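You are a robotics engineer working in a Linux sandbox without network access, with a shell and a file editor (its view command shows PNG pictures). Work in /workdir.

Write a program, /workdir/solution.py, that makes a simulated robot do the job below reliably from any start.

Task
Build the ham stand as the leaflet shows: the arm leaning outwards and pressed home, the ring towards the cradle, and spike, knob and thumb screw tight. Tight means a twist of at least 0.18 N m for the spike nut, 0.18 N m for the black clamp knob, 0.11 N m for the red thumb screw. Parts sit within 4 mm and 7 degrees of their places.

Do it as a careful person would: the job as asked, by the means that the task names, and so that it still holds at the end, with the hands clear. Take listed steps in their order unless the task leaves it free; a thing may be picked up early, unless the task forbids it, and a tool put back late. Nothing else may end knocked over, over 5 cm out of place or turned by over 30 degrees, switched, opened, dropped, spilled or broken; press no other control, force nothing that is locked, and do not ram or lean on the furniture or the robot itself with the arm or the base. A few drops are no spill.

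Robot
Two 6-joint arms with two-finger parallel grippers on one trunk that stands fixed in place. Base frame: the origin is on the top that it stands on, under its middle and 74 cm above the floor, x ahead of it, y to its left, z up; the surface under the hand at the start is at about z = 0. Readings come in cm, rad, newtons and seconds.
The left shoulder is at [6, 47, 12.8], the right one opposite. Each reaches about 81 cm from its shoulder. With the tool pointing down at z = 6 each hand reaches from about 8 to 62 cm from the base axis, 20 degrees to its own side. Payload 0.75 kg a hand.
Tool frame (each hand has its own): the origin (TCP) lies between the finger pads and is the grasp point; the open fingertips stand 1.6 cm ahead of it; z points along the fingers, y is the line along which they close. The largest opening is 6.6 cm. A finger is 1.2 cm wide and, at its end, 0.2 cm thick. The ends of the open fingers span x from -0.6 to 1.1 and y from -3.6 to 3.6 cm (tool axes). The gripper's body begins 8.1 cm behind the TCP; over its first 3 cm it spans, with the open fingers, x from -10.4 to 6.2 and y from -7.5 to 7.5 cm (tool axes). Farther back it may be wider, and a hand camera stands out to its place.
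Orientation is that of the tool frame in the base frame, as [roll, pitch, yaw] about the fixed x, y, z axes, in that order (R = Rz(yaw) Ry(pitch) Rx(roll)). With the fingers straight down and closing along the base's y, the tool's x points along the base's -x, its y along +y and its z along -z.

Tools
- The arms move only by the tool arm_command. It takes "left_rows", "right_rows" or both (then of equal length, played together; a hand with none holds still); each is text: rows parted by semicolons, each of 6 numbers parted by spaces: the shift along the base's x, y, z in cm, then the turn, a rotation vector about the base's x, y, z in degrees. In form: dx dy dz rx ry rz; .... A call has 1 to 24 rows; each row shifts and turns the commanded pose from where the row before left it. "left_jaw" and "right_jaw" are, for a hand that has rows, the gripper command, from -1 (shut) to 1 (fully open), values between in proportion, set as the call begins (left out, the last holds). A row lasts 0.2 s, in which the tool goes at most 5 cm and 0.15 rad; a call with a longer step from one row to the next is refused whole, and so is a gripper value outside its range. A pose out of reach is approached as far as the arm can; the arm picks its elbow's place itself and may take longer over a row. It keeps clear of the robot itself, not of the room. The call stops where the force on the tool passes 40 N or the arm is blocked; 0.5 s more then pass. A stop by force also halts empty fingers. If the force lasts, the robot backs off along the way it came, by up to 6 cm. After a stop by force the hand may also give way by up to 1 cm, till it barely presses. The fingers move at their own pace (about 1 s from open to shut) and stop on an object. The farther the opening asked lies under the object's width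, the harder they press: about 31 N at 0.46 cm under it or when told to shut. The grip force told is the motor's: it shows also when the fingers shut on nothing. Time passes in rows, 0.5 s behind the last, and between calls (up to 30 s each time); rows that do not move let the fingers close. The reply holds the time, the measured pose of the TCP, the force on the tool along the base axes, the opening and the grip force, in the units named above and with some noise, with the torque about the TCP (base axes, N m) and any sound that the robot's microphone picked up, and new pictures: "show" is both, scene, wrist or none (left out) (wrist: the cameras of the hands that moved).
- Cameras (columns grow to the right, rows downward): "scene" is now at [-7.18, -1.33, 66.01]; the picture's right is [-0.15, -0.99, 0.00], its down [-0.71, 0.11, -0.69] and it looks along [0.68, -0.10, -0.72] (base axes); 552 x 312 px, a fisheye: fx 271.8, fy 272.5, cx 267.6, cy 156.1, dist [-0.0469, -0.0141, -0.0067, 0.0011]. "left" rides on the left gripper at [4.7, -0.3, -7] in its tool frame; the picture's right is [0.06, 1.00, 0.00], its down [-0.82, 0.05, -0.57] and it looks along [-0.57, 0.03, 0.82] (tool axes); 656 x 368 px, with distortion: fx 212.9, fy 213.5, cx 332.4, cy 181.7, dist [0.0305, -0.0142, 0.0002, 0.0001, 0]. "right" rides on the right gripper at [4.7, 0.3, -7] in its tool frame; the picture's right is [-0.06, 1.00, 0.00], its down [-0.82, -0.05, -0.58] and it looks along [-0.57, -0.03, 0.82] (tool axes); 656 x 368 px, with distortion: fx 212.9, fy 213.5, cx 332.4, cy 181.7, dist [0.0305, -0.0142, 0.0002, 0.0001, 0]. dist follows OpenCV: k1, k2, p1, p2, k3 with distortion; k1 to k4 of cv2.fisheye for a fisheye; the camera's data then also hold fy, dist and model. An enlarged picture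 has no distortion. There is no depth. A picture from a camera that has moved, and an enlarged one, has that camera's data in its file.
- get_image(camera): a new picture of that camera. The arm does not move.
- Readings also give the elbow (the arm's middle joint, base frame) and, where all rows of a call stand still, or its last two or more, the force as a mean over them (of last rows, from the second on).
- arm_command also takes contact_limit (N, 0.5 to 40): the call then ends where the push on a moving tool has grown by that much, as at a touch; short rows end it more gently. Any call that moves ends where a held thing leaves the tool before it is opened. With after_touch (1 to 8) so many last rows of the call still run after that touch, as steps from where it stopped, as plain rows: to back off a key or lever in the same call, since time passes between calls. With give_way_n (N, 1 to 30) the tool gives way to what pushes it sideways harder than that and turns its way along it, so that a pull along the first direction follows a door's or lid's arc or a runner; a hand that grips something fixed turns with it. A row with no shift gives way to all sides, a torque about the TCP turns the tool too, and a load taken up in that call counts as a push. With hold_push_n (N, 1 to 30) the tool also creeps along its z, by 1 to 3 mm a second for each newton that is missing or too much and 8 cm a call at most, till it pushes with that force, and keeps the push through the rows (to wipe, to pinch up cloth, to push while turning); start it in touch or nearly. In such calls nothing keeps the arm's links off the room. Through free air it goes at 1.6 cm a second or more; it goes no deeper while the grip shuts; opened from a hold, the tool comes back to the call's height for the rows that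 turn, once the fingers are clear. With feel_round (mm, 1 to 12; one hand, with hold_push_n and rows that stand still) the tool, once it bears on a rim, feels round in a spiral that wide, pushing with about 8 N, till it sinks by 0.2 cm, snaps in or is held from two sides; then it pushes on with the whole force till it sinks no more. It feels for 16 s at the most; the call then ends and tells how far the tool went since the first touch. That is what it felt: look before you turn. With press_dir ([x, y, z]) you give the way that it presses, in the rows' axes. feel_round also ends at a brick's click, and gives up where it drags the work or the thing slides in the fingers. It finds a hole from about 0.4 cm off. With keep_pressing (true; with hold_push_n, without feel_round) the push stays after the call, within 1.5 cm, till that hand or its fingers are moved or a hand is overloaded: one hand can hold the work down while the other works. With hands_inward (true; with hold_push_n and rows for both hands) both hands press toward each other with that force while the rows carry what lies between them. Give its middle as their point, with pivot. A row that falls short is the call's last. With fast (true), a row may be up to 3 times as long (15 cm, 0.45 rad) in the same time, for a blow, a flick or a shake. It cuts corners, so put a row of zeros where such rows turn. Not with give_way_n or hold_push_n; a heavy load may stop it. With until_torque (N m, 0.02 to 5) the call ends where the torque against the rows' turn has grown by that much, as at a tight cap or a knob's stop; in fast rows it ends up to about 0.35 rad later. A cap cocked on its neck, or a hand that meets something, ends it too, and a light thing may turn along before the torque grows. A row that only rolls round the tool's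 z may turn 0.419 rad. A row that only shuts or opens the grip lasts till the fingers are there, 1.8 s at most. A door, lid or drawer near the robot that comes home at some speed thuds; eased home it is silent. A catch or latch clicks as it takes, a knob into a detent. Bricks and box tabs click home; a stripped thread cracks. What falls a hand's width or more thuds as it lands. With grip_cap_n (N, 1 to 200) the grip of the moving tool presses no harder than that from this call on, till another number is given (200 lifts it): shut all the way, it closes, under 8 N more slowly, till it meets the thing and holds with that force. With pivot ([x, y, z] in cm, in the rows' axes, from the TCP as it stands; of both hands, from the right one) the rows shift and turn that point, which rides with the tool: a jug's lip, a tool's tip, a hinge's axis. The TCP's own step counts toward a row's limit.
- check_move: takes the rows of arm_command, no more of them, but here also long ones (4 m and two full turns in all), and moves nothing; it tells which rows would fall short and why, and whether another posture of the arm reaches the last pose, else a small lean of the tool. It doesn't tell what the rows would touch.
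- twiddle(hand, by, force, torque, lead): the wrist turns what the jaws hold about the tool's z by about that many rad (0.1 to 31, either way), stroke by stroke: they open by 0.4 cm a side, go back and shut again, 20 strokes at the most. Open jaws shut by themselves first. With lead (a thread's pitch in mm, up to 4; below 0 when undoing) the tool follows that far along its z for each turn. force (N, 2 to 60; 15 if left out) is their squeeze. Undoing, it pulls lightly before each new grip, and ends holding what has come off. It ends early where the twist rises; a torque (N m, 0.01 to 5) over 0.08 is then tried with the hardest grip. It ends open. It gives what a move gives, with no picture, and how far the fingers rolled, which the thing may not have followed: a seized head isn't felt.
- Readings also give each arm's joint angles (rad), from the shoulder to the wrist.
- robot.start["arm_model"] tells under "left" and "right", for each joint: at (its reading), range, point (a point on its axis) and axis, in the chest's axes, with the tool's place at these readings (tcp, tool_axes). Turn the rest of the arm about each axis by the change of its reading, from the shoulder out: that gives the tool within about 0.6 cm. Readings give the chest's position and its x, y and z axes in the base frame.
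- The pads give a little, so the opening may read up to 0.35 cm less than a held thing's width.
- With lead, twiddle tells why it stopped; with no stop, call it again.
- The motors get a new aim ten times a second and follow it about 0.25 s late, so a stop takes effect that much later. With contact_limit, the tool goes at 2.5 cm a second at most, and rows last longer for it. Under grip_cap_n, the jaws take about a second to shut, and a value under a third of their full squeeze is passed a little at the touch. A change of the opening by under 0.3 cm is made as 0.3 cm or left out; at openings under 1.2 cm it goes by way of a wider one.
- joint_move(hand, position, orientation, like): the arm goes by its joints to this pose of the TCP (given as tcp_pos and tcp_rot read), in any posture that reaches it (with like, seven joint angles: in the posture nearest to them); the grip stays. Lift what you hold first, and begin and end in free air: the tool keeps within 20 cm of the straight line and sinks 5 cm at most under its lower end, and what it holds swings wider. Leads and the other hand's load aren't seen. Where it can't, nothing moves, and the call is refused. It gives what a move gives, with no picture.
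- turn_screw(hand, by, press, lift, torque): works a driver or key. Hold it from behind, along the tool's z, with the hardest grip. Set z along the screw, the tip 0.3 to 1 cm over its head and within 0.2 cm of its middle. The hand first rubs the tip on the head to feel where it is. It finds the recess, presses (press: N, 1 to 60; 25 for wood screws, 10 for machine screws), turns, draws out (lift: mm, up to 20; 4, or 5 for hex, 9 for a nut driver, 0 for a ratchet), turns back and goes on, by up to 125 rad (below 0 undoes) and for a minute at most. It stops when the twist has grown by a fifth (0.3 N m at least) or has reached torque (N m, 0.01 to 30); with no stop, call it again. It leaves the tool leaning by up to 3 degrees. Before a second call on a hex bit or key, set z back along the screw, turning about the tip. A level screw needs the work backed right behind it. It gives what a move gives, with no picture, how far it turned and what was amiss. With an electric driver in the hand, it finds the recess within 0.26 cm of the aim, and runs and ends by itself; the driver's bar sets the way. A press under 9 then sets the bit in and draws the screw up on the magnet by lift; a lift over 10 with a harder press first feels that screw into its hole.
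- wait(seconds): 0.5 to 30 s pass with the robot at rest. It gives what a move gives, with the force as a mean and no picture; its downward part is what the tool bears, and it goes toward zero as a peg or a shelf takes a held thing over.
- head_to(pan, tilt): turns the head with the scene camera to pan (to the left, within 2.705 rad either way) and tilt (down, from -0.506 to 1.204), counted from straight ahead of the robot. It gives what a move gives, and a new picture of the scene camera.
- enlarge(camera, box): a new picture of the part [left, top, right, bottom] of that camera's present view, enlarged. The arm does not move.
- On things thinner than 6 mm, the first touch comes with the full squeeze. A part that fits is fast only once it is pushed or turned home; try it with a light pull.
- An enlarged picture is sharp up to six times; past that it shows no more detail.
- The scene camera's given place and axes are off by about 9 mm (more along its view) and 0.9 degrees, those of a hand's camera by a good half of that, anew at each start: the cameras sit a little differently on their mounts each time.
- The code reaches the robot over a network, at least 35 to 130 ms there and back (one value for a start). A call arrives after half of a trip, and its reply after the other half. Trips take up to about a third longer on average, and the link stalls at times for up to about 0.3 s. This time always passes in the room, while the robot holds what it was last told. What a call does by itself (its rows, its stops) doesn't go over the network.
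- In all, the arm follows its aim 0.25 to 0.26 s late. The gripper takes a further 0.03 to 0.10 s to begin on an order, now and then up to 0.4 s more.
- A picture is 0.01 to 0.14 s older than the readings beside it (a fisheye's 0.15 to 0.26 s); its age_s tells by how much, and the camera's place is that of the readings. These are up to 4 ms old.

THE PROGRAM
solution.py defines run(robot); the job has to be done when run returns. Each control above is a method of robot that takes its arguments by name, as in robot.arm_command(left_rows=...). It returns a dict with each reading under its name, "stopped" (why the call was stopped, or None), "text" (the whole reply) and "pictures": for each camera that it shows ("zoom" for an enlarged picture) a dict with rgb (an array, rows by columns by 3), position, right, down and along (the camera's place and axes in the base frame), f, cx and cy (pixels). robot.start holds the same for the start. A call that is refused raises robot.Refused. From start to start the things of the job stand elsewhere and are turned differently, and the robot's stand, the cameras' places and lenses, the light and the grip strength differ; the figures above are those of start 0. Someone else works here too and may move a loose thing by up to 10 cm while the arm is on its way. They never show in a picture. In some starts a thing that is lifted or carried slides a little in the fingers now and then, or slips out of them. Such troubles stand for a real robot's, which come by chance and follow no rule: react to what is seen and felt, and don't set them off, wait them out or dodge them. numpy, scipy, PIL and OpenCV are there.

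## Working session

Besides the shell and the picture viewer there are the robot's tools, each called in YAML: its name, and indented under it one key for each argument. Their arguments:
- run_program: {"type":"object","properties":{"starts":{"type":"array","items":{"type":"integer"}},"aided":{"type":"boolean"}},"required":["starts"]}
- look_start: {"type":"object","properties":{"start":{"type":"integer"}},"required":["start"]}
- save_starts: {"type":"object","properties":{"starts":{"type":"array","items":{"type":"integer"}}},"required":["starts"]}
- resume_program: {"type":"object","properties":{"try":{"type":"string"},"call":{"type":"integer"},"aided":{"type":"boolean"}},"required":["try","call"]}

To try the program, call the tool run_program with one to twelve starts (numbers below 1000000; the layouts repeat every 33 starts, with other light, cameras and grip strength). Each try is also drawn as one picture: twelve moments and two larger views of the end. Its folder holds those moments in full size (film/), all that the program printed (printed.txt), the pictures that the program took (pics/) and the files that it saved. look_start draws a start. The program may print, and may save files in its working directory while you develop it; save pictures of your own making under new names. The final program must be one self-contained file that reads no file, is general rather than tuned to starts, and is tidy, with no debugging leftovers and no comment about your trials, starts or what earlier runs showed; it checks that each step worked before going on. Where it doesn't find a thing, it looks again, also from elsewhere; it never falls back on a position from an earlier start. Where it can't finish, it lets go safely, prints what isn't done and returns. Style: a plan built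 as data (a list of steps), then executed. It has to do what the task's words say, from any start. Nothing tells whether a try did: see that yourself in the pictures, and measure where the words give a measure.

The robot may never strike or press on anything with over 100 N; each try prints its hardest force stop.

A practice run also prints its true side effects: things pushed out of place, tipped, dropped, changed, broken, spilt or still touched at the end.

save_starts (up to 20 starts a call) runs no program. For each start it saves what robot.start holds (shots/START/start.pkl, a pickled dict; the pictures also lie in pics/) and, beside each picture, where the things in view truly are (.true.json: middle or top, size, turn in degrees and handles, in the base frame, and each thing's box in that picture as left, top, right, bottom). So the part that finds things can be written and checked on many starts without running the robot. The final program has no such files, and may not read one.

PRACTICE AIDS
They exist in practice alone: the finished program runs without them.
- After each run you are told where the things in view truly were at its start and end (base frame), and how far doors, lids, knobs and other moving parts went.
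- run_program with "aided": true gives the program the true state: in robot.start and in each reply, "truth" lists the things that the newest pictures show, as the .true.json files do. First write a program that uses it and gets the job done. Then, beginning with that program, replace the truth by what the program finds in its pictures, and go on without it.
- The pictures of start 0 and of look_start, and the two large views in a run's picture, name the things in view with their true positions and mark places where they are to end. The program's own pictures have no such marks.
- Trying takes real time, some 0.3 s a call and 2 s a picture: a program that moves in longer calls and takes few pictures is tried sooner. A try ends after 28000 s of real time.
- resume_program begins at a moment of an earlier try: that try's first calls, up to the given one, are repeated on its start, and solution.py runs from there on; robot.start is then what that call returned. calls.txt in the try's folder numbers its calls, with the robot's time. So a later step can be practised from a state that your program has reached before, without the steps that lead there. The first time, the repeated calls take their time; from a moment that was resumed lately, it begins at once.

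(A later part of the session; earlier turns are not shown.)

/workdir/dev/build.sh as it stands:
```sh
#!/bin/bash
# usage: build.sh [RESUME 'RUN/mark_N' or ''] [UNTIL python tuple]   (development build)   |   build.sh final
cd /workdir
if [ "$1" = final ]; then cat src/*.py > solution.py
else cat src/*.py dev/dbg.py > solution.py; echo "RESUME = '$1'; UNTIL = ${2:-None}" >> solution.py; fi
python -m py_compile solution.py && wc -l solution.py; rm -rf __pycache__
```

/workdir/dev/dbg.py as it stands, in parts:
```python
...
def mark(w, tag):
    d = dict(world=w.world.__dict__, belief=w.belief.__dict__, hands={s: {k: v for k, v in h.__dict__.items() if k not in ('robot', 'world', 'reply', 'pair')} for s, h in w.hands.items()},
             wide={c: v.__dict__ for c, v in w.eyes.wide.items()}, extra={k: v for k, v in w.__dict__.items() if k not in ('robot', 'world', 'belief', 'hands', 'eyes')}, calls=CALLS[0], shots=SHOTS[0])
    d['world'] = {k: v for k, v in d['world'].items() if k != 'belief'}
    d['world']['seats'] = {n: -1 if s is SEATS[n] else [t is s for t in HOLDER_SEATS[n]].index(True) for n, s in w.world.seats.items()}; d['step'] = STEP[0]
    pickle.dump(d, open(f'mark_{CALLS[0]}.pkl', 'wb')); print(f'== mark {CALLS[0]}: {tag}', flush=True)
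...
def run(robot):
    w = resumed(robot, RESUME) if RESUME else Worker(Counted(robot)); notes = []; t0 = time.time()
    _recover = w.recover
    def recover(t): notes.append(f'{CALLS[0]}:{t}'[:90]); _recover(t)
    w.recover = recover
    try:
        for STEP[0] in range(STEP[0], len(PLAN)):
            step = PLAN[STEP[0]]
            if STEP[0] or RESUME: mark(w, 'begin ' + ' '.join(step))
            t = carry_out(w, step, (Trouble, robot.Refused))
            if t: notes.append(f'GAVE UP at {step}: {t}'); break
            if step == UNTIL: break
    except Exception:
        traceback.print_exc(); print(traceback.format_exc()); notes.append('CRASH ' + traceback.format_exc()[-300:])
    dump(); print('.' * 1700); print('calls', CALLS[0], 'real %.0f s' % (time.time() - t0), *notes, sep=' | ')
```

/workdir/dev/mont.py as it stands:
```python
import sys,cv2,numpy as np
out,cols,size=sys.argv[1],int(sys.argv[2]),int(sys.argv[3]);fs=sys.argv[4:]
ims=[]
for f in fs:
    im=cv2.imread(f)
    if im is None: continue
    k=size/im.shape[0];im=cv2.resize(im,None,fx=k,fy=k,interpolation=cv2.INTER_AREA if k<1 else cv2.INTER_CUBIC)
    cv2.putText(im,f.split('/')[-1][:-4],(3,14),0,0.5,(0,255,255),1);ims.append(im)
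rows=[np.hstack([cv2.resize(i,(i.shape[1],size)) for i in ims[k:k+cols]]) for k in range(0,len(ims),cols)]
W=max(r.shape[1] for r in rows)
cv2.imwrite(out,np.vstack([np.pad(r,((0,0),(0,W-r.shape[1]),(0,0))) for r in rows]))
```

run_program:
  starts: [8,18]

```text
start 8: the program ran to its end; ended at 12 s after 12 calls; force stops 0; side effects: none; picture: runs/024_start8/film.png
truly, at the start (base frame, cm): slate stand base middle [26.0, 0.0, 3.3], turned -90.0 degrees; steel drip dish middle [32.9, 30.2, 1.0], turned -88.0 degrees; black spacer middle [31.7, 44.1, 1.0], turned 86.0 degrees; steel ham cradle middle [0.5, 19.5, 2.1], turned 37.0 degrees; hoof ring middle [22.2, -48.4, 4.3], turned -127.0 degrees; thick brass washer middle [12.1, -24.3, 0.5], turned 120.0 degrees; spike nut middle [46.6, 27.5, 1.3], turned -82.0 degrees; wooden stand arm middle [39.1, -10.6, 1.7], turned 164.0 degrees; black clamp knob middle [47.1, -32.0, 1.4], turned -60.0 degrees; red thumb screw middle [44.8, -23.8, 0.9], turned -158.0 degrees; leaflet middle [56.1, 2.2, 13.3], turned -90.0 degrees; small parts holder middle [34.5, -30.0, 1.2], turned 180.0 degrees
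truly, at the end (base frame, cm): slate stand base middle [26.0, 0.0, 3.3], turned -90.0 degrees; steel drip dish middle [32.9, 30.2, 1.0], turned -88.0 degrees; black spacer middle [31.7, 44.1, 1.0], turned 86.0 degrees; steel ham cradle middle [0.5, 19.5, 2.1], turned 37.0 degrees; hoof ring middle [22.2, -48.4, 4.3], turned -127.0 degrees; thick brass washer middle [12.1, -24.3, 0.5], turned 120.0 degrees; spike nut middle [46.6, 27.5, 1.3], turned -82.0 degrees; wooden stand arm middle [39.1, -10.6, 1.7], turned 164.0 degrees; black clamp knob middle [47.1, -32.0, 1.4], turned -60.0 degrees; red thumb screw middle [44.8, -23.8, 0.9], turned -158.0 degrees; small parts holder middle [34.5, -30.0, 1.2], turned 180.0 degrees
cover'
Traceback (most recent call last):
  File "solution.py", line 2228, in run
    if STEP[0] or RESUME: mark(w, 'begin ' + ' '.join(step))
                          ~~~~^^^^^^^^^^^^^^^^^^^^^^^^^^^^^^
  File "solution.py", line 2149, in mark
    pickle.dump(d, open(f'mark_{CALLS[0]}.pkl', 'wb')); print(f'== mark {CALLS[0]}: {tag}', flush=True)
    ~~~~~~~~~~~^^^^^^^^^^^^^^^^^^^^^^^^^^^^^^^^^^^^^^^
AttributeError: Can't get local object 'run.<locals>.recover'

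....................................................................................................................................................................................................................................................................................................................................................................................................................................................................................................................................................................................................................................................................................................................................................................................................................................................................................................................................................................................................................................................................................................................................................................................................................................................................................................................................................................................................................................................................................................................................................................................................................................................................................................................................................................
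calls | 12 | real 45 s | CRASH    ~~~~^^^^^^^^^^^^^^^^^^^^^^^^^^^^^^
  File "solution.py", line 2149, in mark
    pickle.dump(d, open(f'mark_{CALLS[0]}.pkl', 'wb')); print(f'== mark {CALLS[0]}: {tag}', flush=True)
    ~~~~~~~~~~~^^^^^^^^^^^^^^^^^^^^^^^^^^^^^^^^^^^^^^^
AttributeError: Can't get local object 'run.<locals>.recover'

start 18: the program ran to its end; ended at 13 s after 13 calls; force stops 0; side effects: none; picture: runs/024_start18/film.png
truly, at the start (base frame, cm): slate stand base middle [36.0, 0.0, 3.3], turned -90.0 degrees; steel drip dish middle [56.6, 32.0, 1.0], turned 111.0 degrees; black spacer middle [7.1, 10.5, 1.0], turned 27.0 degrees; steel ham cradle middle [32.6, 45.8, 2.1], turned -125.0 degrees; hoof ring middle [27.4, -41.3, 4.3], turned -72.0 degrees; thick brass washer middle [59.9, -36.6, 0.5], turned -120.0 degrees; spike nut middle [61.6, 44.3, 1.3], turned -29.0 degrees; wooden stand arm middle [49.0, -14.9, 1.7], turned 19.0 degrees; black clamp knob middle [25.7, -27.4, 1.4], turned 174.0 degrees; red thumb screw middle [41.5, -38.7, 0.9], turned 156.0 degrees; small parts holder middle [44.5, -30.0, 1.2], turned 180.0 degrees; leaflet middle [66.8, 2.0, 13.3], turned -92.0 degrees
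truly, at the end (base frame, cm): slate stand base middle [36.0, 0.0, 3.3], turned -90.0 degrees; steel drip dish middle [56.6, 32.0, 1.0], turned 111.0 degrees; black spacer middle [7.1, 10.5, 1.0], turned 27.0 degrees; steel ham cradle middle [32.6, 45.8, 2.1], turned -125.0 degrees; hoof ring middle [27.4, -41.3, 4.3], turned -72.0 degrees; thick brass washer middle [59.9, -36.6, 0.5], turned -120.0 degrees; spike nut middle [61.6, 44.3, 1.3], turned -29.0 degrees; wooden stand arm middle [49.0, -14.9, 1.7], turned 19.0 degrees; black clamp knob middle [25.7, -27.4, 1.4], turned 174.0 degrees; red thumb screw middle [41.5, -38.7, 0.9], turned 156.0 degrees; small parts holder middle [44.5, -30.0, 1.2], turned 180.0 degrees
cover'
Traceback (most recent call last):
  File "solution.py", line 2228, in run
    if STEP[0] or RESUME: mark(w, 'begin ' + ' '.join(step))
                          ~~~~^^^^^^^^^^^^^^^^^^^^^^^^^^^^^^
  File "solution.py", line 2149, in mark
    pickle.dump(d, open(f'mark_{CALLS[0]}.pkl', 'wb')); print(f'== mark {CALLS[0]}: {tag}', flush=True)
    ~~~~~~~~~~~^^^^^^^^^^^^^^^^^^^^^^^^^^^^^^^^^^^^^^^
AttributeError: Can't get local object 'run.<locals>.recover'

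....................................................................................................................................................................................................................................................................................................................................................................................................................................................................................................................................................................................................................................................................................................................................................................................................................................................................................................................................................................................................................................................................................................................................................................................................................................................................................................................................................................................................................................................................................................................................................................................................................................................................................................................................................................
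calls | 13 | real 43 s | CRASH    ~~~~^^^^^^^^^^^^^^^^^^^^^^^^^^^^^^
  File "solution.py", line 2149, in mark
    pickle.dump(d, open(f'mark_{CALLS[0]}.pkl', 'wb')); print(f'== mark {CALLS[0]}: {tag}', flush=True)
    ~~~~~~~~~~~^^^^^^^^^^^^^^^^^^^^^^^^^^^^^^^^^^^^^^^
AttributeError: Can't get local object 'run.<locals>.recover'
```

```bash
cd /workdir; sed -i "s/if k not in ('robot', 'world', 'belief', 'hands', 'eyes')}/if k not in ('robot', 'world', 'belief', 'hands', 'eyes', 'recover')}/; s/    dump(); print('.' \* 1700); print('calls', CALLS\[0\], 'real %.0f s' % (time.time() - t0), \*notes, sep=' | ')/    dump(); print('.' * 2100); print(f'calls {CALLS[0]} real {time.time() - t0:.0f} s', *notes, sep=' | ')/; s/        traceback.print_exc(); print(traceback/        print(traceback/" dev/dbg.py; dev/build.sh; head -n 5 runs/024_start*/printed.txt | cut -c1-700; python dev/mont.py tmp/a.png 2 480 runs/024_start8/v003.jpg runs/024_start18/v003.jpg
```

```text
2235 solution.py
==> runs/024_start18/printed.txt <==
   #1 left fingers sup 0.88 surp 1.1 d [ 0.08 -0.28 -0.14] [-0.6  0.2 -0.3]
   #2 right fingers sup 0.86 surp 1.1 d [0.63 0.06 0.29] [-0.1  0.   0.2]
leaflet 1.91; base 1.78; holder 1.87; arm 1.70; dish 1.52; cradle 1.38; ring 1.35; washer 1.77; knob 1.66; screw 1.55; nut 1.31;    #3 chart scene leaflet[68.2  0.9 13.1] base[36.8 -0.7  3.3] holder[ 44.8 -31.    1.2] arm[ 49.9 -15.9   1.7] dish[59.4 31.7  0.9] cradle[34.5 46.   2.1] ring[ 27.  -41.7   4.3] washer[ 60.5 -38.    0.4] knob[ 25.7 -28.    1.4] screw[ 41.5 -39.6   0.9] nut[65.  44.7  1.3] MISSING ['spacer']
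Traceback (most recent call last):
  File "solution.py", line 2228, in run

==> runs/024_start8/printed.txt <==
   #1 left fingers sup 0.85 surp 0.9 d [-0.2  -0.01  0.43] [-0.3  0.2 -0.2]
   #2 right fingers sup 0.86 surp 0.8 d [ 0.08 -0.36 -0.28] [ 0.2  0.2 -0.1]
leaflet 1.78; base 1.81; holder 1.87; arm 1.67; cradle 1.62; dish 1.56; ring 1.48; spacer 1.78; knob 1.70; washer 1.60; screw 1.55; nut 1.39;    #3 chart scene leaflet[56.1  0.5 13.1] base[26.6 -0.8  3.3] holder[ 34.9 -31.    1.2] arm[ 39.9 -11.6   1.7] cradle[ 1.1 19.   2.1] dish[33.9 29.5  1. ] ring[ 22.3 -49.2   4.3] spacer[32.9 43.7  1. ] knob[ 47.7 -33.1   1.4] washer[ 12.5 -25.    0.4] screw[ 45.5 -24.9   0.9] nut[47.9 26.8  1.3] MISSING []
Traceback (most recent call last):
  File "solution.py", line 2228, in run
```

View /workdir/tmp/a.png

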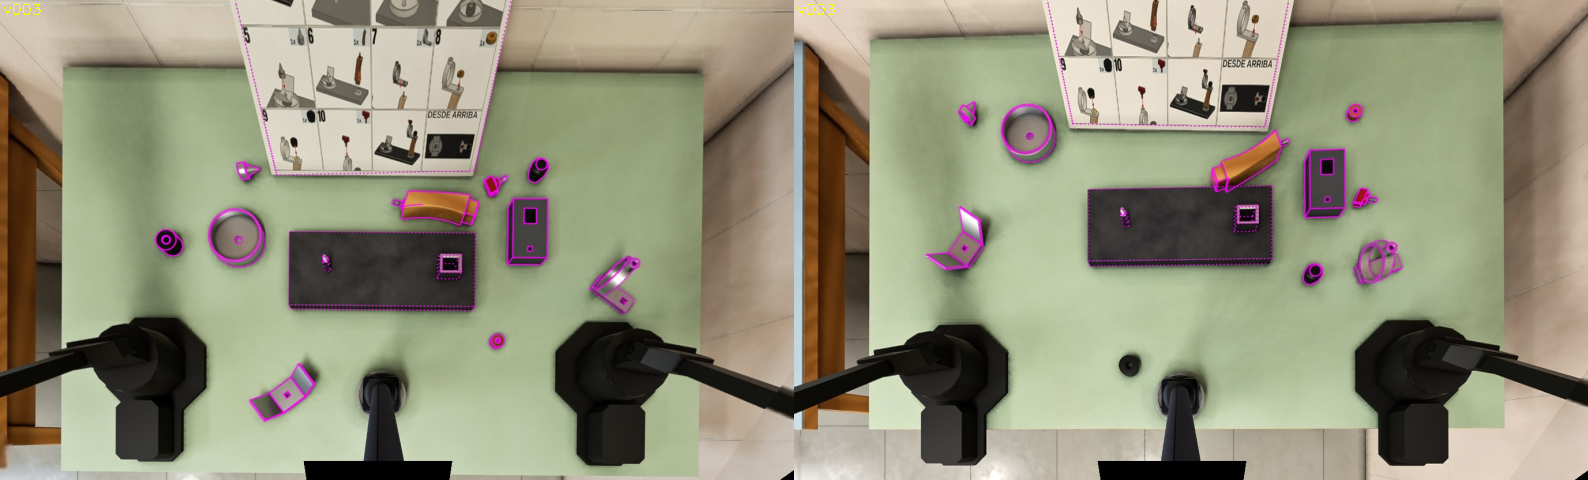

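```bash
cd /workdir && ls src dev runs && wc -l src/*.py dev/*.py
```

```text
dev:
anchor.py
band.py
build.sh
cal1.py
cal2.py
dbg.py
e1.py
e2.py
e3.py
e4.py
e5.py
e6.py
e7.py
e8.py
e9.py
fingerfit.py
fric.py
lay.py
lib0.py
log.py
m1.py
m2.py
m3.py
m4.py
mont.py
plantest.py
refit.py
refit2.py
shapefit.py
surveytest.py
tab.py
tools.py
top.py
x0.py
x1.py
x2.py
x3.py
x4.py
x5.py

runs:
003_start11
004_start0
005_start0
006_start0
007_start0
008_start31
010_start0
010_start14
010_start2
010_start8
011_start25
011_start31
011_start4
012_start31
012_start4
013_start4
014_start0
014_start9
015_start8
016_start8
017_start4
017_start8
018_start8
019_start8
020_start8
021_start8
022_start8
023_start4
023_start8
024_start18
024_start8

src:
10_geometry.py
20_mesh.py
30_view.py
40_belief.py
45_kinematics.py
50_parts.py
55_world.py
60_hand.py
65_eyes.py
70_survey.py
75_planner.py
80_looker.py
85_worker.py
90_plan.py
    76 src/10_geometry.py
   111 src/20_mesh.py
   165 src/30_view.py
    65 src/40_belief.py
    94 src/45_kinematics.py
   208 src/50_parts.py
   229 src/55_world.py
   141 src/60_hand.py
   117 src/65_eyes.py
   134 src/70_survey.py
   240 src/75_planner.py
   112 src/80_looker.py
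   381 src/85_worker.py
    52 src/90_plan.py
    44 dev/anchor.py
    19 dev/band.py
    19 dev/cal1.py
    25 dev/cal2.py
   109 dev/dbg.py
    13 dev/e1.py
    20 dev/e2.py
    29 dev/e3.py
    32 dev/e4.py
    31 dev/e5.py
    29 dev/e6.py
    21 dev/e7.py
    16 dev/e8.py
    36 dev/e9.py
    46 dev/fingerfit.py
    29 dev/fric.py
    17 dev/lay.py
    84 dev/lib0.py
     5 dev/log.py
    10 dev/m1.py
     4 dev/m2.py
     4 dev/m3.py
    10 dev/m4.py
    11 dev/mont.py
    36 dev/plantest.py
    35 dev/refit.py
    17 dev/refit2.py
    91 dev/shapefit.py
    21 dev/surveytest.py
    11 dev/tab.py
    36 dev/tools.py
    19 dev/top.py
    38 dev/x0.py
    12 dev/x1.py
    14 dev/x2.py
    43 dev/x3.py
    24 dev/x4.py
    11 dev/x5.py
  3196 total
```

```bash
cd /workdir && cat src/10_geometry.py src/20_mesh.py src/30_view.py src/40_belief.py
```

```text
from dataclasses import dataclass, field
from itertools import product

import cv2
import numpy as np
from scipy.spatial.transform import Rotation

# ---------------------------------------------------------------- geometry
# Lengths are in cm and angles in rad. A pose is a 4 x 4 matrix.

X, Y, Z = np.eye(3)
DEG = np.pi / 180


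def unit(v):
    return v / np.maximum(np.linalg.norm(v, axis=-1, keepdims=True), 1e-12)


def wrap(angle, period=2 * np.pi):
    return (angle + period / 2) % period - period / 2


def rot(vector):
    return cv2.Rodrigues(np.array(vector, float))[0]


def rotvec(matrix):
    return Rotation.from_matrix(matrix[:3, :3]).as_rotvec()


def pose(position=(0, 0, 0), rotation=None):
    result = np.eye(4)
    result[:3, 3] = position
    if rotation is not None:
        result[:3, :3] = rotation
    return result


def shift(x=0.0, y=0.0, z=0.0):
    return pose((x, y, z))


def turn(vector):
    return pose(rotation=rot(vector))


def inv(p):
    return pose(-p[:3, :3].T @ p[:3, 3], p[:3, :3].T)


def apply(p, points):
    return np.asarray(points, float) @ p[:3, :3].T + p[:3, 3]


def nudge(p, twist):
    """The pose shifted by twist[:3] and turned about its own origin by twist[3:]."""
    return pose(p[:3, 3] + twist[:3], rot(twist[3:]) @ p[:3, :3])


def gap(a, b):
    """The twist that takes pose b to pose a."""
    return np.r_[a[:3, 3] - b[:3, 3], rotvec(a[:3, :3] @ b[:3, :3].T)]


def heading(v):
    return np.arctan2(v[1], v[0])


def angle_between(a, b):
    return np.arccos(np.clip(unit(a) @ unit(b), -1, 1))


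def swing(a, b):
    """The shortest rotation that takes direction a to direction b."""
    return rot(unit(np.cross(a, b)) * angle_between(a, b))


# ---------------------------------------------------------------- shapes

class Shape:
    """Triangles, and the edges between them with the normals of both faces."""

    def __init__(self, triangles, edges, normals):
        self.triangles, self.edges, self.normals = triangles, edges, normals
        self.sharp = np.sum(normals[:, 0] * normals[:, 1], axis=1) < np.cos(35 * DEG)
        self.points = edges[:, 0]
        self.centre = (self.points.min(0) + self.points.max(0)) / 2
        self.radius = np.linalg.norm(self.points - self.centre, axis=1).max()

    def moved(self, p):
        return Shape(apply(p, self.triangles), apply(p, self.edges), self.normals @ p[:3, :3].T)

    def __add__(self, other):
        return Shape(np.r_[self.triangles, other.triangles], np.r_[self.edges, other.edges],
                     np.r_[self.normals, other.normals])

    def cloud(self, spacing):
        """Points all over the surface, about this far apart."""
        points = []
        for a, b, c in self.triangles:
            count = int(max(np.linalg.norm([b - a, c - a, c - b], axis=1)) / spacing * 1.5) + 1
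            u, v = np.array([(i, j) for i in range(count + 1) for j in range(count + 1 - i)]).T / count
            points.append(a + np.outer(u, b - a) + np.outer(v, c - a))
        points = np.vstack([self.points] + points)
        return points[np.unique(np.round(points / spacing), axis=0, return_index=True)[1]]

    def hides(self, eye, points, margin=0.06):
        """For each point, whether this shape lies between it and the eye."""
        rays, length = unit(points - eye), np.linalg.norm(points - eye, axis=1)
        near = np.linalg.norm(np.cross(self.centre - eye, rays), axis=1) < self.radius
        a, b, c = (self.triangles - eye).transpose(1, 0, 2)
        normal = np.cross(b - a, c - a)
        depth = np.sum(normal * a, axis=1)
        front = depth < -1e-9
        a, b, c, normal, depth = a[front], b[front], c[front], normal[front], depth[front]
        hit = rays[near] @ normal.T * (length[near, None] - margin) < depth
        for u, v in ((a, b), (b, c), (c, a)):
            hit &= rays[near] @ unit(np.cross(u, v)).T < 1e-6
        near[near] = hit.any(axis=1)
        return near


def loft(rings, closed=False):
    """A solid through rings of corners that run anticlockwise, from its bottom up its outside."""
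    rings = np.array(rings, float)
    if not closed:
        ends = rings[[0, -1]].mean(axis=1, keepdims=True) + 0 * rings[[0, -1]]
        rings = np.r_[ends[:1], rings, ends[1:]]
    a, d = (rings, np.roll(rings, -1, 0)) if closed else (rings[:-1], rings[1:])
    b, c = np.roll(a, -1, 1), np.roll(d, -1, 1)
    normal = unit(np.cross(c - a, d - b))
    edges = np.r_[np.stack([a, b], 2), np.stack([a, d], 2)].reshape(-1, 2, 3)
    normals = np.r_[np.stack([normal, np.roll(normal, 1, 0)], 2),
                    np.stack([normal, np.roll(normal, 1, 1)], 2)].reshape(-1, 2, 3)
    keep = np.linalg.norm(edges[:, 0] - edges[:, 1], axis=1) > 1e-6
    keep &= np.sum(normals[:, 0] * normals[:, 1], axis=1) < 1 - 1e-6
    triangles = np.r_[np.stack([a, b, c], 2), np.stack([a, c, d], 2)].reshape(-1, 3, 3)
    area = np.linalg.norm(np.cross(triangles[:, 1] - triangles[:, 0], triangles[:, 2] - triangles[:, 0]), axis=1)
    return Shape(triangles[area > 1e-9], edges[keep], normals[keep])


def circle(radius, z, sides=36):
    angles = np.arange(sides) * 2 * np.pi / sides
    return np.c_[radius * np.cos(angles), radius * np.sin(angles), np.full(sides, z)]


def oblong(length, width, z, x=0.0, y=0.0):
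    return [(x + i * length / 2, y + j * width / 2, z) for i, j in ((1, 1), (-1, 1), (-1, -1), (1, -1))]


def lathe(profile, sides=36, closed=False):
    return loft([circle(radius, z, sides) for radius, z in profile], closed)


def block(length, width, bottom, top, x=0.0):
    return loft([oblong(length, width, bottom, x), oblong(length, width, top, x)])



def wire(lines):
    """Bare edges, which show from every side."""
    lines = np.array(lines, float)
    return Shape(np.zeros((0, 3, 3)), lines, np.tile([[X, -X]], (len(lines), 1, 1)))


def loop(corners):
    return wire(np.stack([corners, np.roll(corners, -1, 0)], axis=1))


# A box is a pose, three half sizes and the radius of its upright edges. Boxes stand in for obstacles.

def box(length, width, bottom, top, x=0.0, frame=np.eye(4)):
    return frame @ shift(x, 0, (bottom + top) / 2), np.array([length, width, top - bottom]) / 2, 0.0


def drum(radius, bottom, top, x=0.0, frame=np.eye(4)):
    return box(2 * radius, 2 * radius, bottom, top, x, frame)[:2] + (radius,)


def distances(boxes, points):
    """From each box to each point; below zero inside."""
    places, halves, radii = (np.array(column) for column in zip(*boxes))
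    local = np.abs((points - places[:, None, :3, 3]) @ places[:, :3, :3]) - halves[:, None]
    flat = local[..., :2] + radii[:, None, None]
    side = np.linalg.norm(np.maximum(flat, 0), axis=2) + np.minimum(flat.max(axis=2), 0) - radii[:, None]
    return (np.hypot(np.maximum(side, 0), np.maximum(local[..., 2], 0))
            + np.minimum(np.maximum(side, local[..., 2]), 0))

# ---------------------------------------------------------------- pictures

class View:
    """A picture with its lens. `camera` is the camera's pose (x right, y down, z along)."""

    def __init__(self, picture, camera=None):
        self.rgb = picture['rgb']
        self.height, self.width = self.rgb.shape[:2]
        self.focal = np.array([picture['f'], picture.get('fy', picture['f'])])
        self.middle = np.array([picture['cx'], picture['cy']])
        self.fisheye = picture.get('model') == 'fisheye'
        self.dist = np.array(picture.get('dist', np.zeros(5)), float)
        axes = np.c_[picture['right'], picture['down'], picture['along']]
        self.told = pose(picture['position'], Rotation.from_matrix(axes).as_matrix())
        self.camera = self.told if camera is None else camera
        self.smooth = cv2.GaussianBlur(self.rgb.astype(np.float32), (0, 0), 0.8)

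    @property
    def eye(self):
        return self.camera[:3, 3]

    def project(self, points):
        local = apply(inv(self.camera), points)
        flat = local[..., :2] / np.maximum(local[..., 2:], 0.05)
        r2 = np.sum(flat ** 2, axis=-1, keepdims=True)
        k = self.dist
        if self.fisheye:
            r = np.sqrt(r2) + 1e-12
            t = np.arctan(r)
            flat = flat / r * t * (1 + k[0] * t ** 2 + k[1] * t ** 4 + k[2] * t ** 6 + k[3] * t ** 8)
        elif k.any():
            r2 = np.minimum(r2, 3.6)
            tangential = np.array([k[3], k[2]])
            flat = flat * (1 + k[0] * r2 + k[1] * r2 ** 2 + k[4] * r2 ** 3
                           + 2 * (flat @ tangential)[..., None]) + r2 * tangential
        return flat * self.focal + self.middle

    def inside(self, pixels, margin=0):
        return np.all((pixels >= margin) & (pixels <= np.array([self.width, self.height]) - 1 - margin), axis=-1)

    def sample(self, pixels, image=None):
        image = self.smooth if image is None else image
        return cv2.remap(image, pixels.astype(np.float32), None, cv2.INTER_LINEAR, borderMode=cv2.BORDER_REPLICATE)

    def outline(self, shape, place, blockers=(), count=350):
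        """Points along the shape's visible edges, in its own frame, and the edges' directions."""
        eye = apply(inv(place), self.eye)
        facing = np.sum(shape.normals * unit(eye - shape.edges.mean(axis=1))[:, None], axis=2)
        rim = facing[:, 0] * facing[:, 1] < 0
        edges = shape.edges[rim | shape.sharp & (facing.max(axis=1) > 0)]
        ends = np.clip(self.project(apply(place, edges)), -self.width / 2, 1.5 * self.width)
        run = np.r_[0, np.cumsum(np.linalg.norm(ends[:, 1] - ends[:, 0], axis=1) + 1e-6)]
        marks = np.arange(0.5, run[-1], max(2.0, run[-1] / count))
        index = np.searchsorted(run, marks) - 1
        share = ((marks - run[index]) / np.diff(run)[index])[:, None]
        points = edges[index, 0] * (1 - share) + edges[index, 1] * share
        along = unit(edges[index, 1] - edges[index, 0])
        world = apply(place, points)
        seen = self.inside(self.project(world), 3) & (apply(inv(self.camera), world)[:, 2] > 1)
        seen[seen] = ~shape.hides(eye, points[seen])
        for blocker in blockers:
            seen[seen] = ~blocker.hides(self.eye, world[seen])
        return points[seen], along[seen]

    def silhouette(self, shape, corner=(0, 0), size=None):
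        """The pixels that a shape covers, in a window of the picture."""
        mask = np.zeros(size or (self.height, self.width), np.uint8)
        triangles = shape.triangles[apply(inv(self.camera), shape.triangles)[..., 2].min(axis=1) > 2]
        for triangle in np.round(16 * (self.project(triangles) - corner)).astype(np.int32):
            cv2.fillConvexPoly(mask, triangle, 1, shift=4)
        return mask

    def across(self, place, points, along):
        """The pixels of edge points and the normals of the edges there."""
        pixels = self.project(apply(place, points))
        tangent = unit(self.project(apply(place, points + 0.01 * along)) - pixels)
        return pixels, tangent[:, ::-1] * [-1, 1]

    def edges_near(self, pixels, normals, reach):
        """Along each normal: the offsets of the picture's edges, and how clear each is (0 to 1)."""
        steps = np.arange(-reach - 2, reach + 3)
        line = pixels[:, None] + steps[None, :, None] * normals[:, None]
        aside = normals[:, None, ::-1] * [-1.5, 1.5]
        colour = (self.sample(line) + self.sample(line + aside) + self.sample(line - aside)) / 3
        slope = np.linalg.norm(colour[:, 2:] - colour[:, :-2], axis=2)
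        before, here, after = slope[:, :-2], slope[:, 1:-1], slope[:, 2:]
        peak = (here > before) & (here >= after) & self.inside(line[:, 2:-2], 1)
        offsets = steps[2:-2] + np.where(peak, (after - before) / np.maximum(2 * (2 * here - before - after), 1e-6), 0)
        contrast = here / (colour[:, 2:-2].mean(axis=2) + 40)
        return offsets, peak * contrast ** 2 / (contrast ** 2 + 0.12 ** 2)


def spread(position, angle, frame=None):
    """The covariance of a twist, from its deviations along and about the axes of a frame."""
    axes = np.kron(np.eye(2), np.eye(3) if frame is None else frame[:3, :3])
    deviation = np.r_[np.broadcast_to(position, 3), np.broadcast_to(angle, 3)]
    return axes @ np.diag(deviation ** 2) @ axes.T


def fit(shape, prior, covariance, views, start=None, blockers=(), reach=8.0):
    """Pulls the shape's edges onto those in the views.

    Returns the pose, its covariance and the share of the outline that lies on an edge."""
    place = prior if start is None else start
    stiffness = np.linalg.inv(covariance)
    normal_matrix, support = stiffness, 0.0
    for width in np.r_[np.geomspace(reach, 1.0, 7), 1.0, 0.8]:
        outlines = [view.outline(shape, place, blockers) for view in views]
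        for _ in range(2):
            normal_matrix, pull = stiffness.copy(), stiffness @ gap(prior, place)
            backed = [np.zeros(1)]
            for view, (points, along) in zip(views, outlines):
                if len(points) < 5:
                    continue
                pixels, normals = view.across(place, points, along)
                offsets, clear = view.edges_near(pixels, normals, int(2.5 * width) + 1)
                weight = clear * np.exp(-0.5 * (offsets / width) ** 2)
                backed.append((clear * (np.abs(offsets) < 1.5)).max(axis=1))
                weight = weight / (weight.sum(axis=1, keepdims=True) + 0.2)
                world = apply(place, points)
                slope = np.stack([np.sum((view.project(world + 0.01 * axis) - pixels) * normals, axis=1) / 0.01
                                  for axis in (X, Y, Z)], axis=1)
                jacobian = np.c_[slope, np.cross(world - place[:3, 3], slope)]
                trust = 0.25 / width ** 2
                normal_matrix += trust * (jacobian.T * weight.sum(axis=1)) @ jacobian
                pull += trust * jacobian.T @ (weight * offsets).sum(axis=1)
            place = nudge(place, np.linalg.solve(normal_matrix, pull))
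            support = np.concatenate(backed).mean()
    return place, np.linalg.inv(normal_matrix), support


def seek(shape, guesses, view, radius, blockers=(), keep=3):
    """Slides each guessed pose across the picture by up to radius; returns the best matches."""
    distance = np.linalg.norm(apply(guesses[0], shape.centre) - view.eye)
    scale = min(1.0, max(28 / shape.radius, 5.0) * distance / view.focal[0])
    small = cv2.GaussianBlur(cv2.resize(view.smooth, None, fx=scale, fy=scale, interpolation=cv2.INTER_AREA),
                             (0, 0), 0.6)
    dx, dy = (cv2.Sobel(small, cv2.CV_32F, *order) / 4 for order in ((1, 0), (0, 1)))
    slopes = np.array([np.linalg.norm(dx * np.cos(a) + dy * np.sin(a), axis=2) for a in np.arange(8) * np.pi / 8])
    contrast = np.maximum(slopes - 1.5 * np.roll(slopes, 4, 0), 0) / (small.mean(axis=2) + 40)
    maps = np.array([cv2.GaussianBlur(cv2.dilate(m, np.ones((3, 3))), (0, 0), 1.0)
                     for m in contrast ** 2 / (contrast ** 2 + 0.15 ** 2)])
    span = int(radius / distance * view.focal[0] * scale) + 1
    windows = np.lib.stride_tricks.sliding_window_view(
        np.pad(maps, ((0, 0), (span, span), (span, span)), constant_values=0.15), (2 * span + 1,) * 2, (1, 2))
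    steps = np.arange(-span, span + 1)
    far = np.hypot(*np.meshgrid(steps, steps)) / span
    found = []
    for guess in guesses:
        points, along = view.outline(shape, guess, blockers, count=260)
        if len(points) < 12:
            continue
        pixels, normals = view.across(guess, points, along)
        bins = np.round(np.arctan2(normals[:, 1], normals[:, 0]) * 8 / np.pi).astype(int) % 8
        columns, rows = np.clip(np.round((pixels + 0.5) * scale - 0.5), 0, np.array(small.shape[1::-1]) - 1).astype(int).T
        score = windows[bins, rows, columns].mean(axis=0) - 0.05 * far ** 2
        row, column = np.unravel_index(score.argmax(), score.shape)
        middle = points.mean(axis=0)
        ray = apply(inv(view.camera) @ guess, middle)
        moved = ray + np.r_[steps[[column, row]] / scale / view.focal * ray[2], 0]
        moved *= np.linalg.norm(ray) / np.linalg.norm(moved)
        found.append((score.max(), view.camera @ pose(rotation=swing(ray, moved)) @ inv(view.camera) @ guess))
    return [place for _, place in sorted(found, key=lambda item: -item[0])[:keep]]



# ---------------------------------------------------------------- belief

class Belief:
    """Roughly known poses with their joint covariance: a Kalman filter.

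    A chain is a list of fixed poses and names of uncertain ones, multiplied from left to right.
    The error of an uncertain pose is a twist in its own frame."""

    def __init__(self):
        self.poses, self.slots, self.covariance = {}, {}, np.zeros((0, 0))

    def put(self, name, value, covariance, slopes=None):
        """Sets a pose. Its error has this covariance, plus slopes times all errors so far."""
        size = len(self.covariance)
        if name not in self.slots:
            self.slots[name] = slice(size, size + 6)
            self.covariance = np.pad(self.covariance, (0, 6))
        slopes = np.zeros((6, len(self.covariance))) if slopes is None else slopes
        shared, slot = slopes @ self.covariance, self.slots[name]
        self.covariance[slot], self.covariance[:, slot] = shared, shared.T
        self.covariance[slot, slot] = covariance + shared @ slopes.T
        self.poses[name] = value

    def loosen(self, name, covariance):
        slot = self.slots[name]
        self.covariance[slot, slot] += covariance

    def fade(self, name, kept, covariance):
        """Lets a pose drift back towards zero, round which it scatters with this covariance."""
        value = nudge(np.eye(4), kept * gap(self.poses[name], np.eye(4)))
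        self.put(name, value, (1 - kept ** 2) * covariance, kept * np.eye(len(self.covariance))[self.slots[name]])

    def locate(self, chain):
        frame = np.eye(4)
        for link in chain:
            frame = frame @ (self.poses[link] if isinstance(link, str) else link)
        return frame

    def slopes(self, chain, point):
        """How all errors shift and turn a point that rides on the end of the chain."""
        result, frame = np.zeros((6, len(self.covariance))), np.eye(4)
        for link in chain:
            frame = frame @ self.locate([link])
            if isinstance(link, str):
                axes = frame[:3, :3]
                result[:, self.slots[link]] += np.block([[axes, np.cross(axes.T, point - frame[:3, 3]).T],
                                                         [0 * axes, axes]])
        return result

    def relative(self, chain, other):
        """The pose of a chain's end, with the slopes and covariance of its error against another chain."""
        place = self.locate(chain)
        slopes = self.slopes(chain, place[:3, 3]) - self.slopes(other, place[:3, 3])
        return place, slopes, slopes @ self.covariance @ slopes.T

    def absorb(self, slopes, before, change, after):
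        """Takes in a measurement that moved a relative pose by change and shrank its covariance."""
        gain = self.covariance @ slopes.T @ np.linalg.inv(before)
        self.covariance -= gain @ (before - after) @ gain.T
        self.covariance = (self.covariance + self.covariance.T) / 2
        step = gain @ change
        for name, slot in self.slots.items():
            self.poses[name] = self.poses[name] @ nudge(np.eye(4), step[slot])
```

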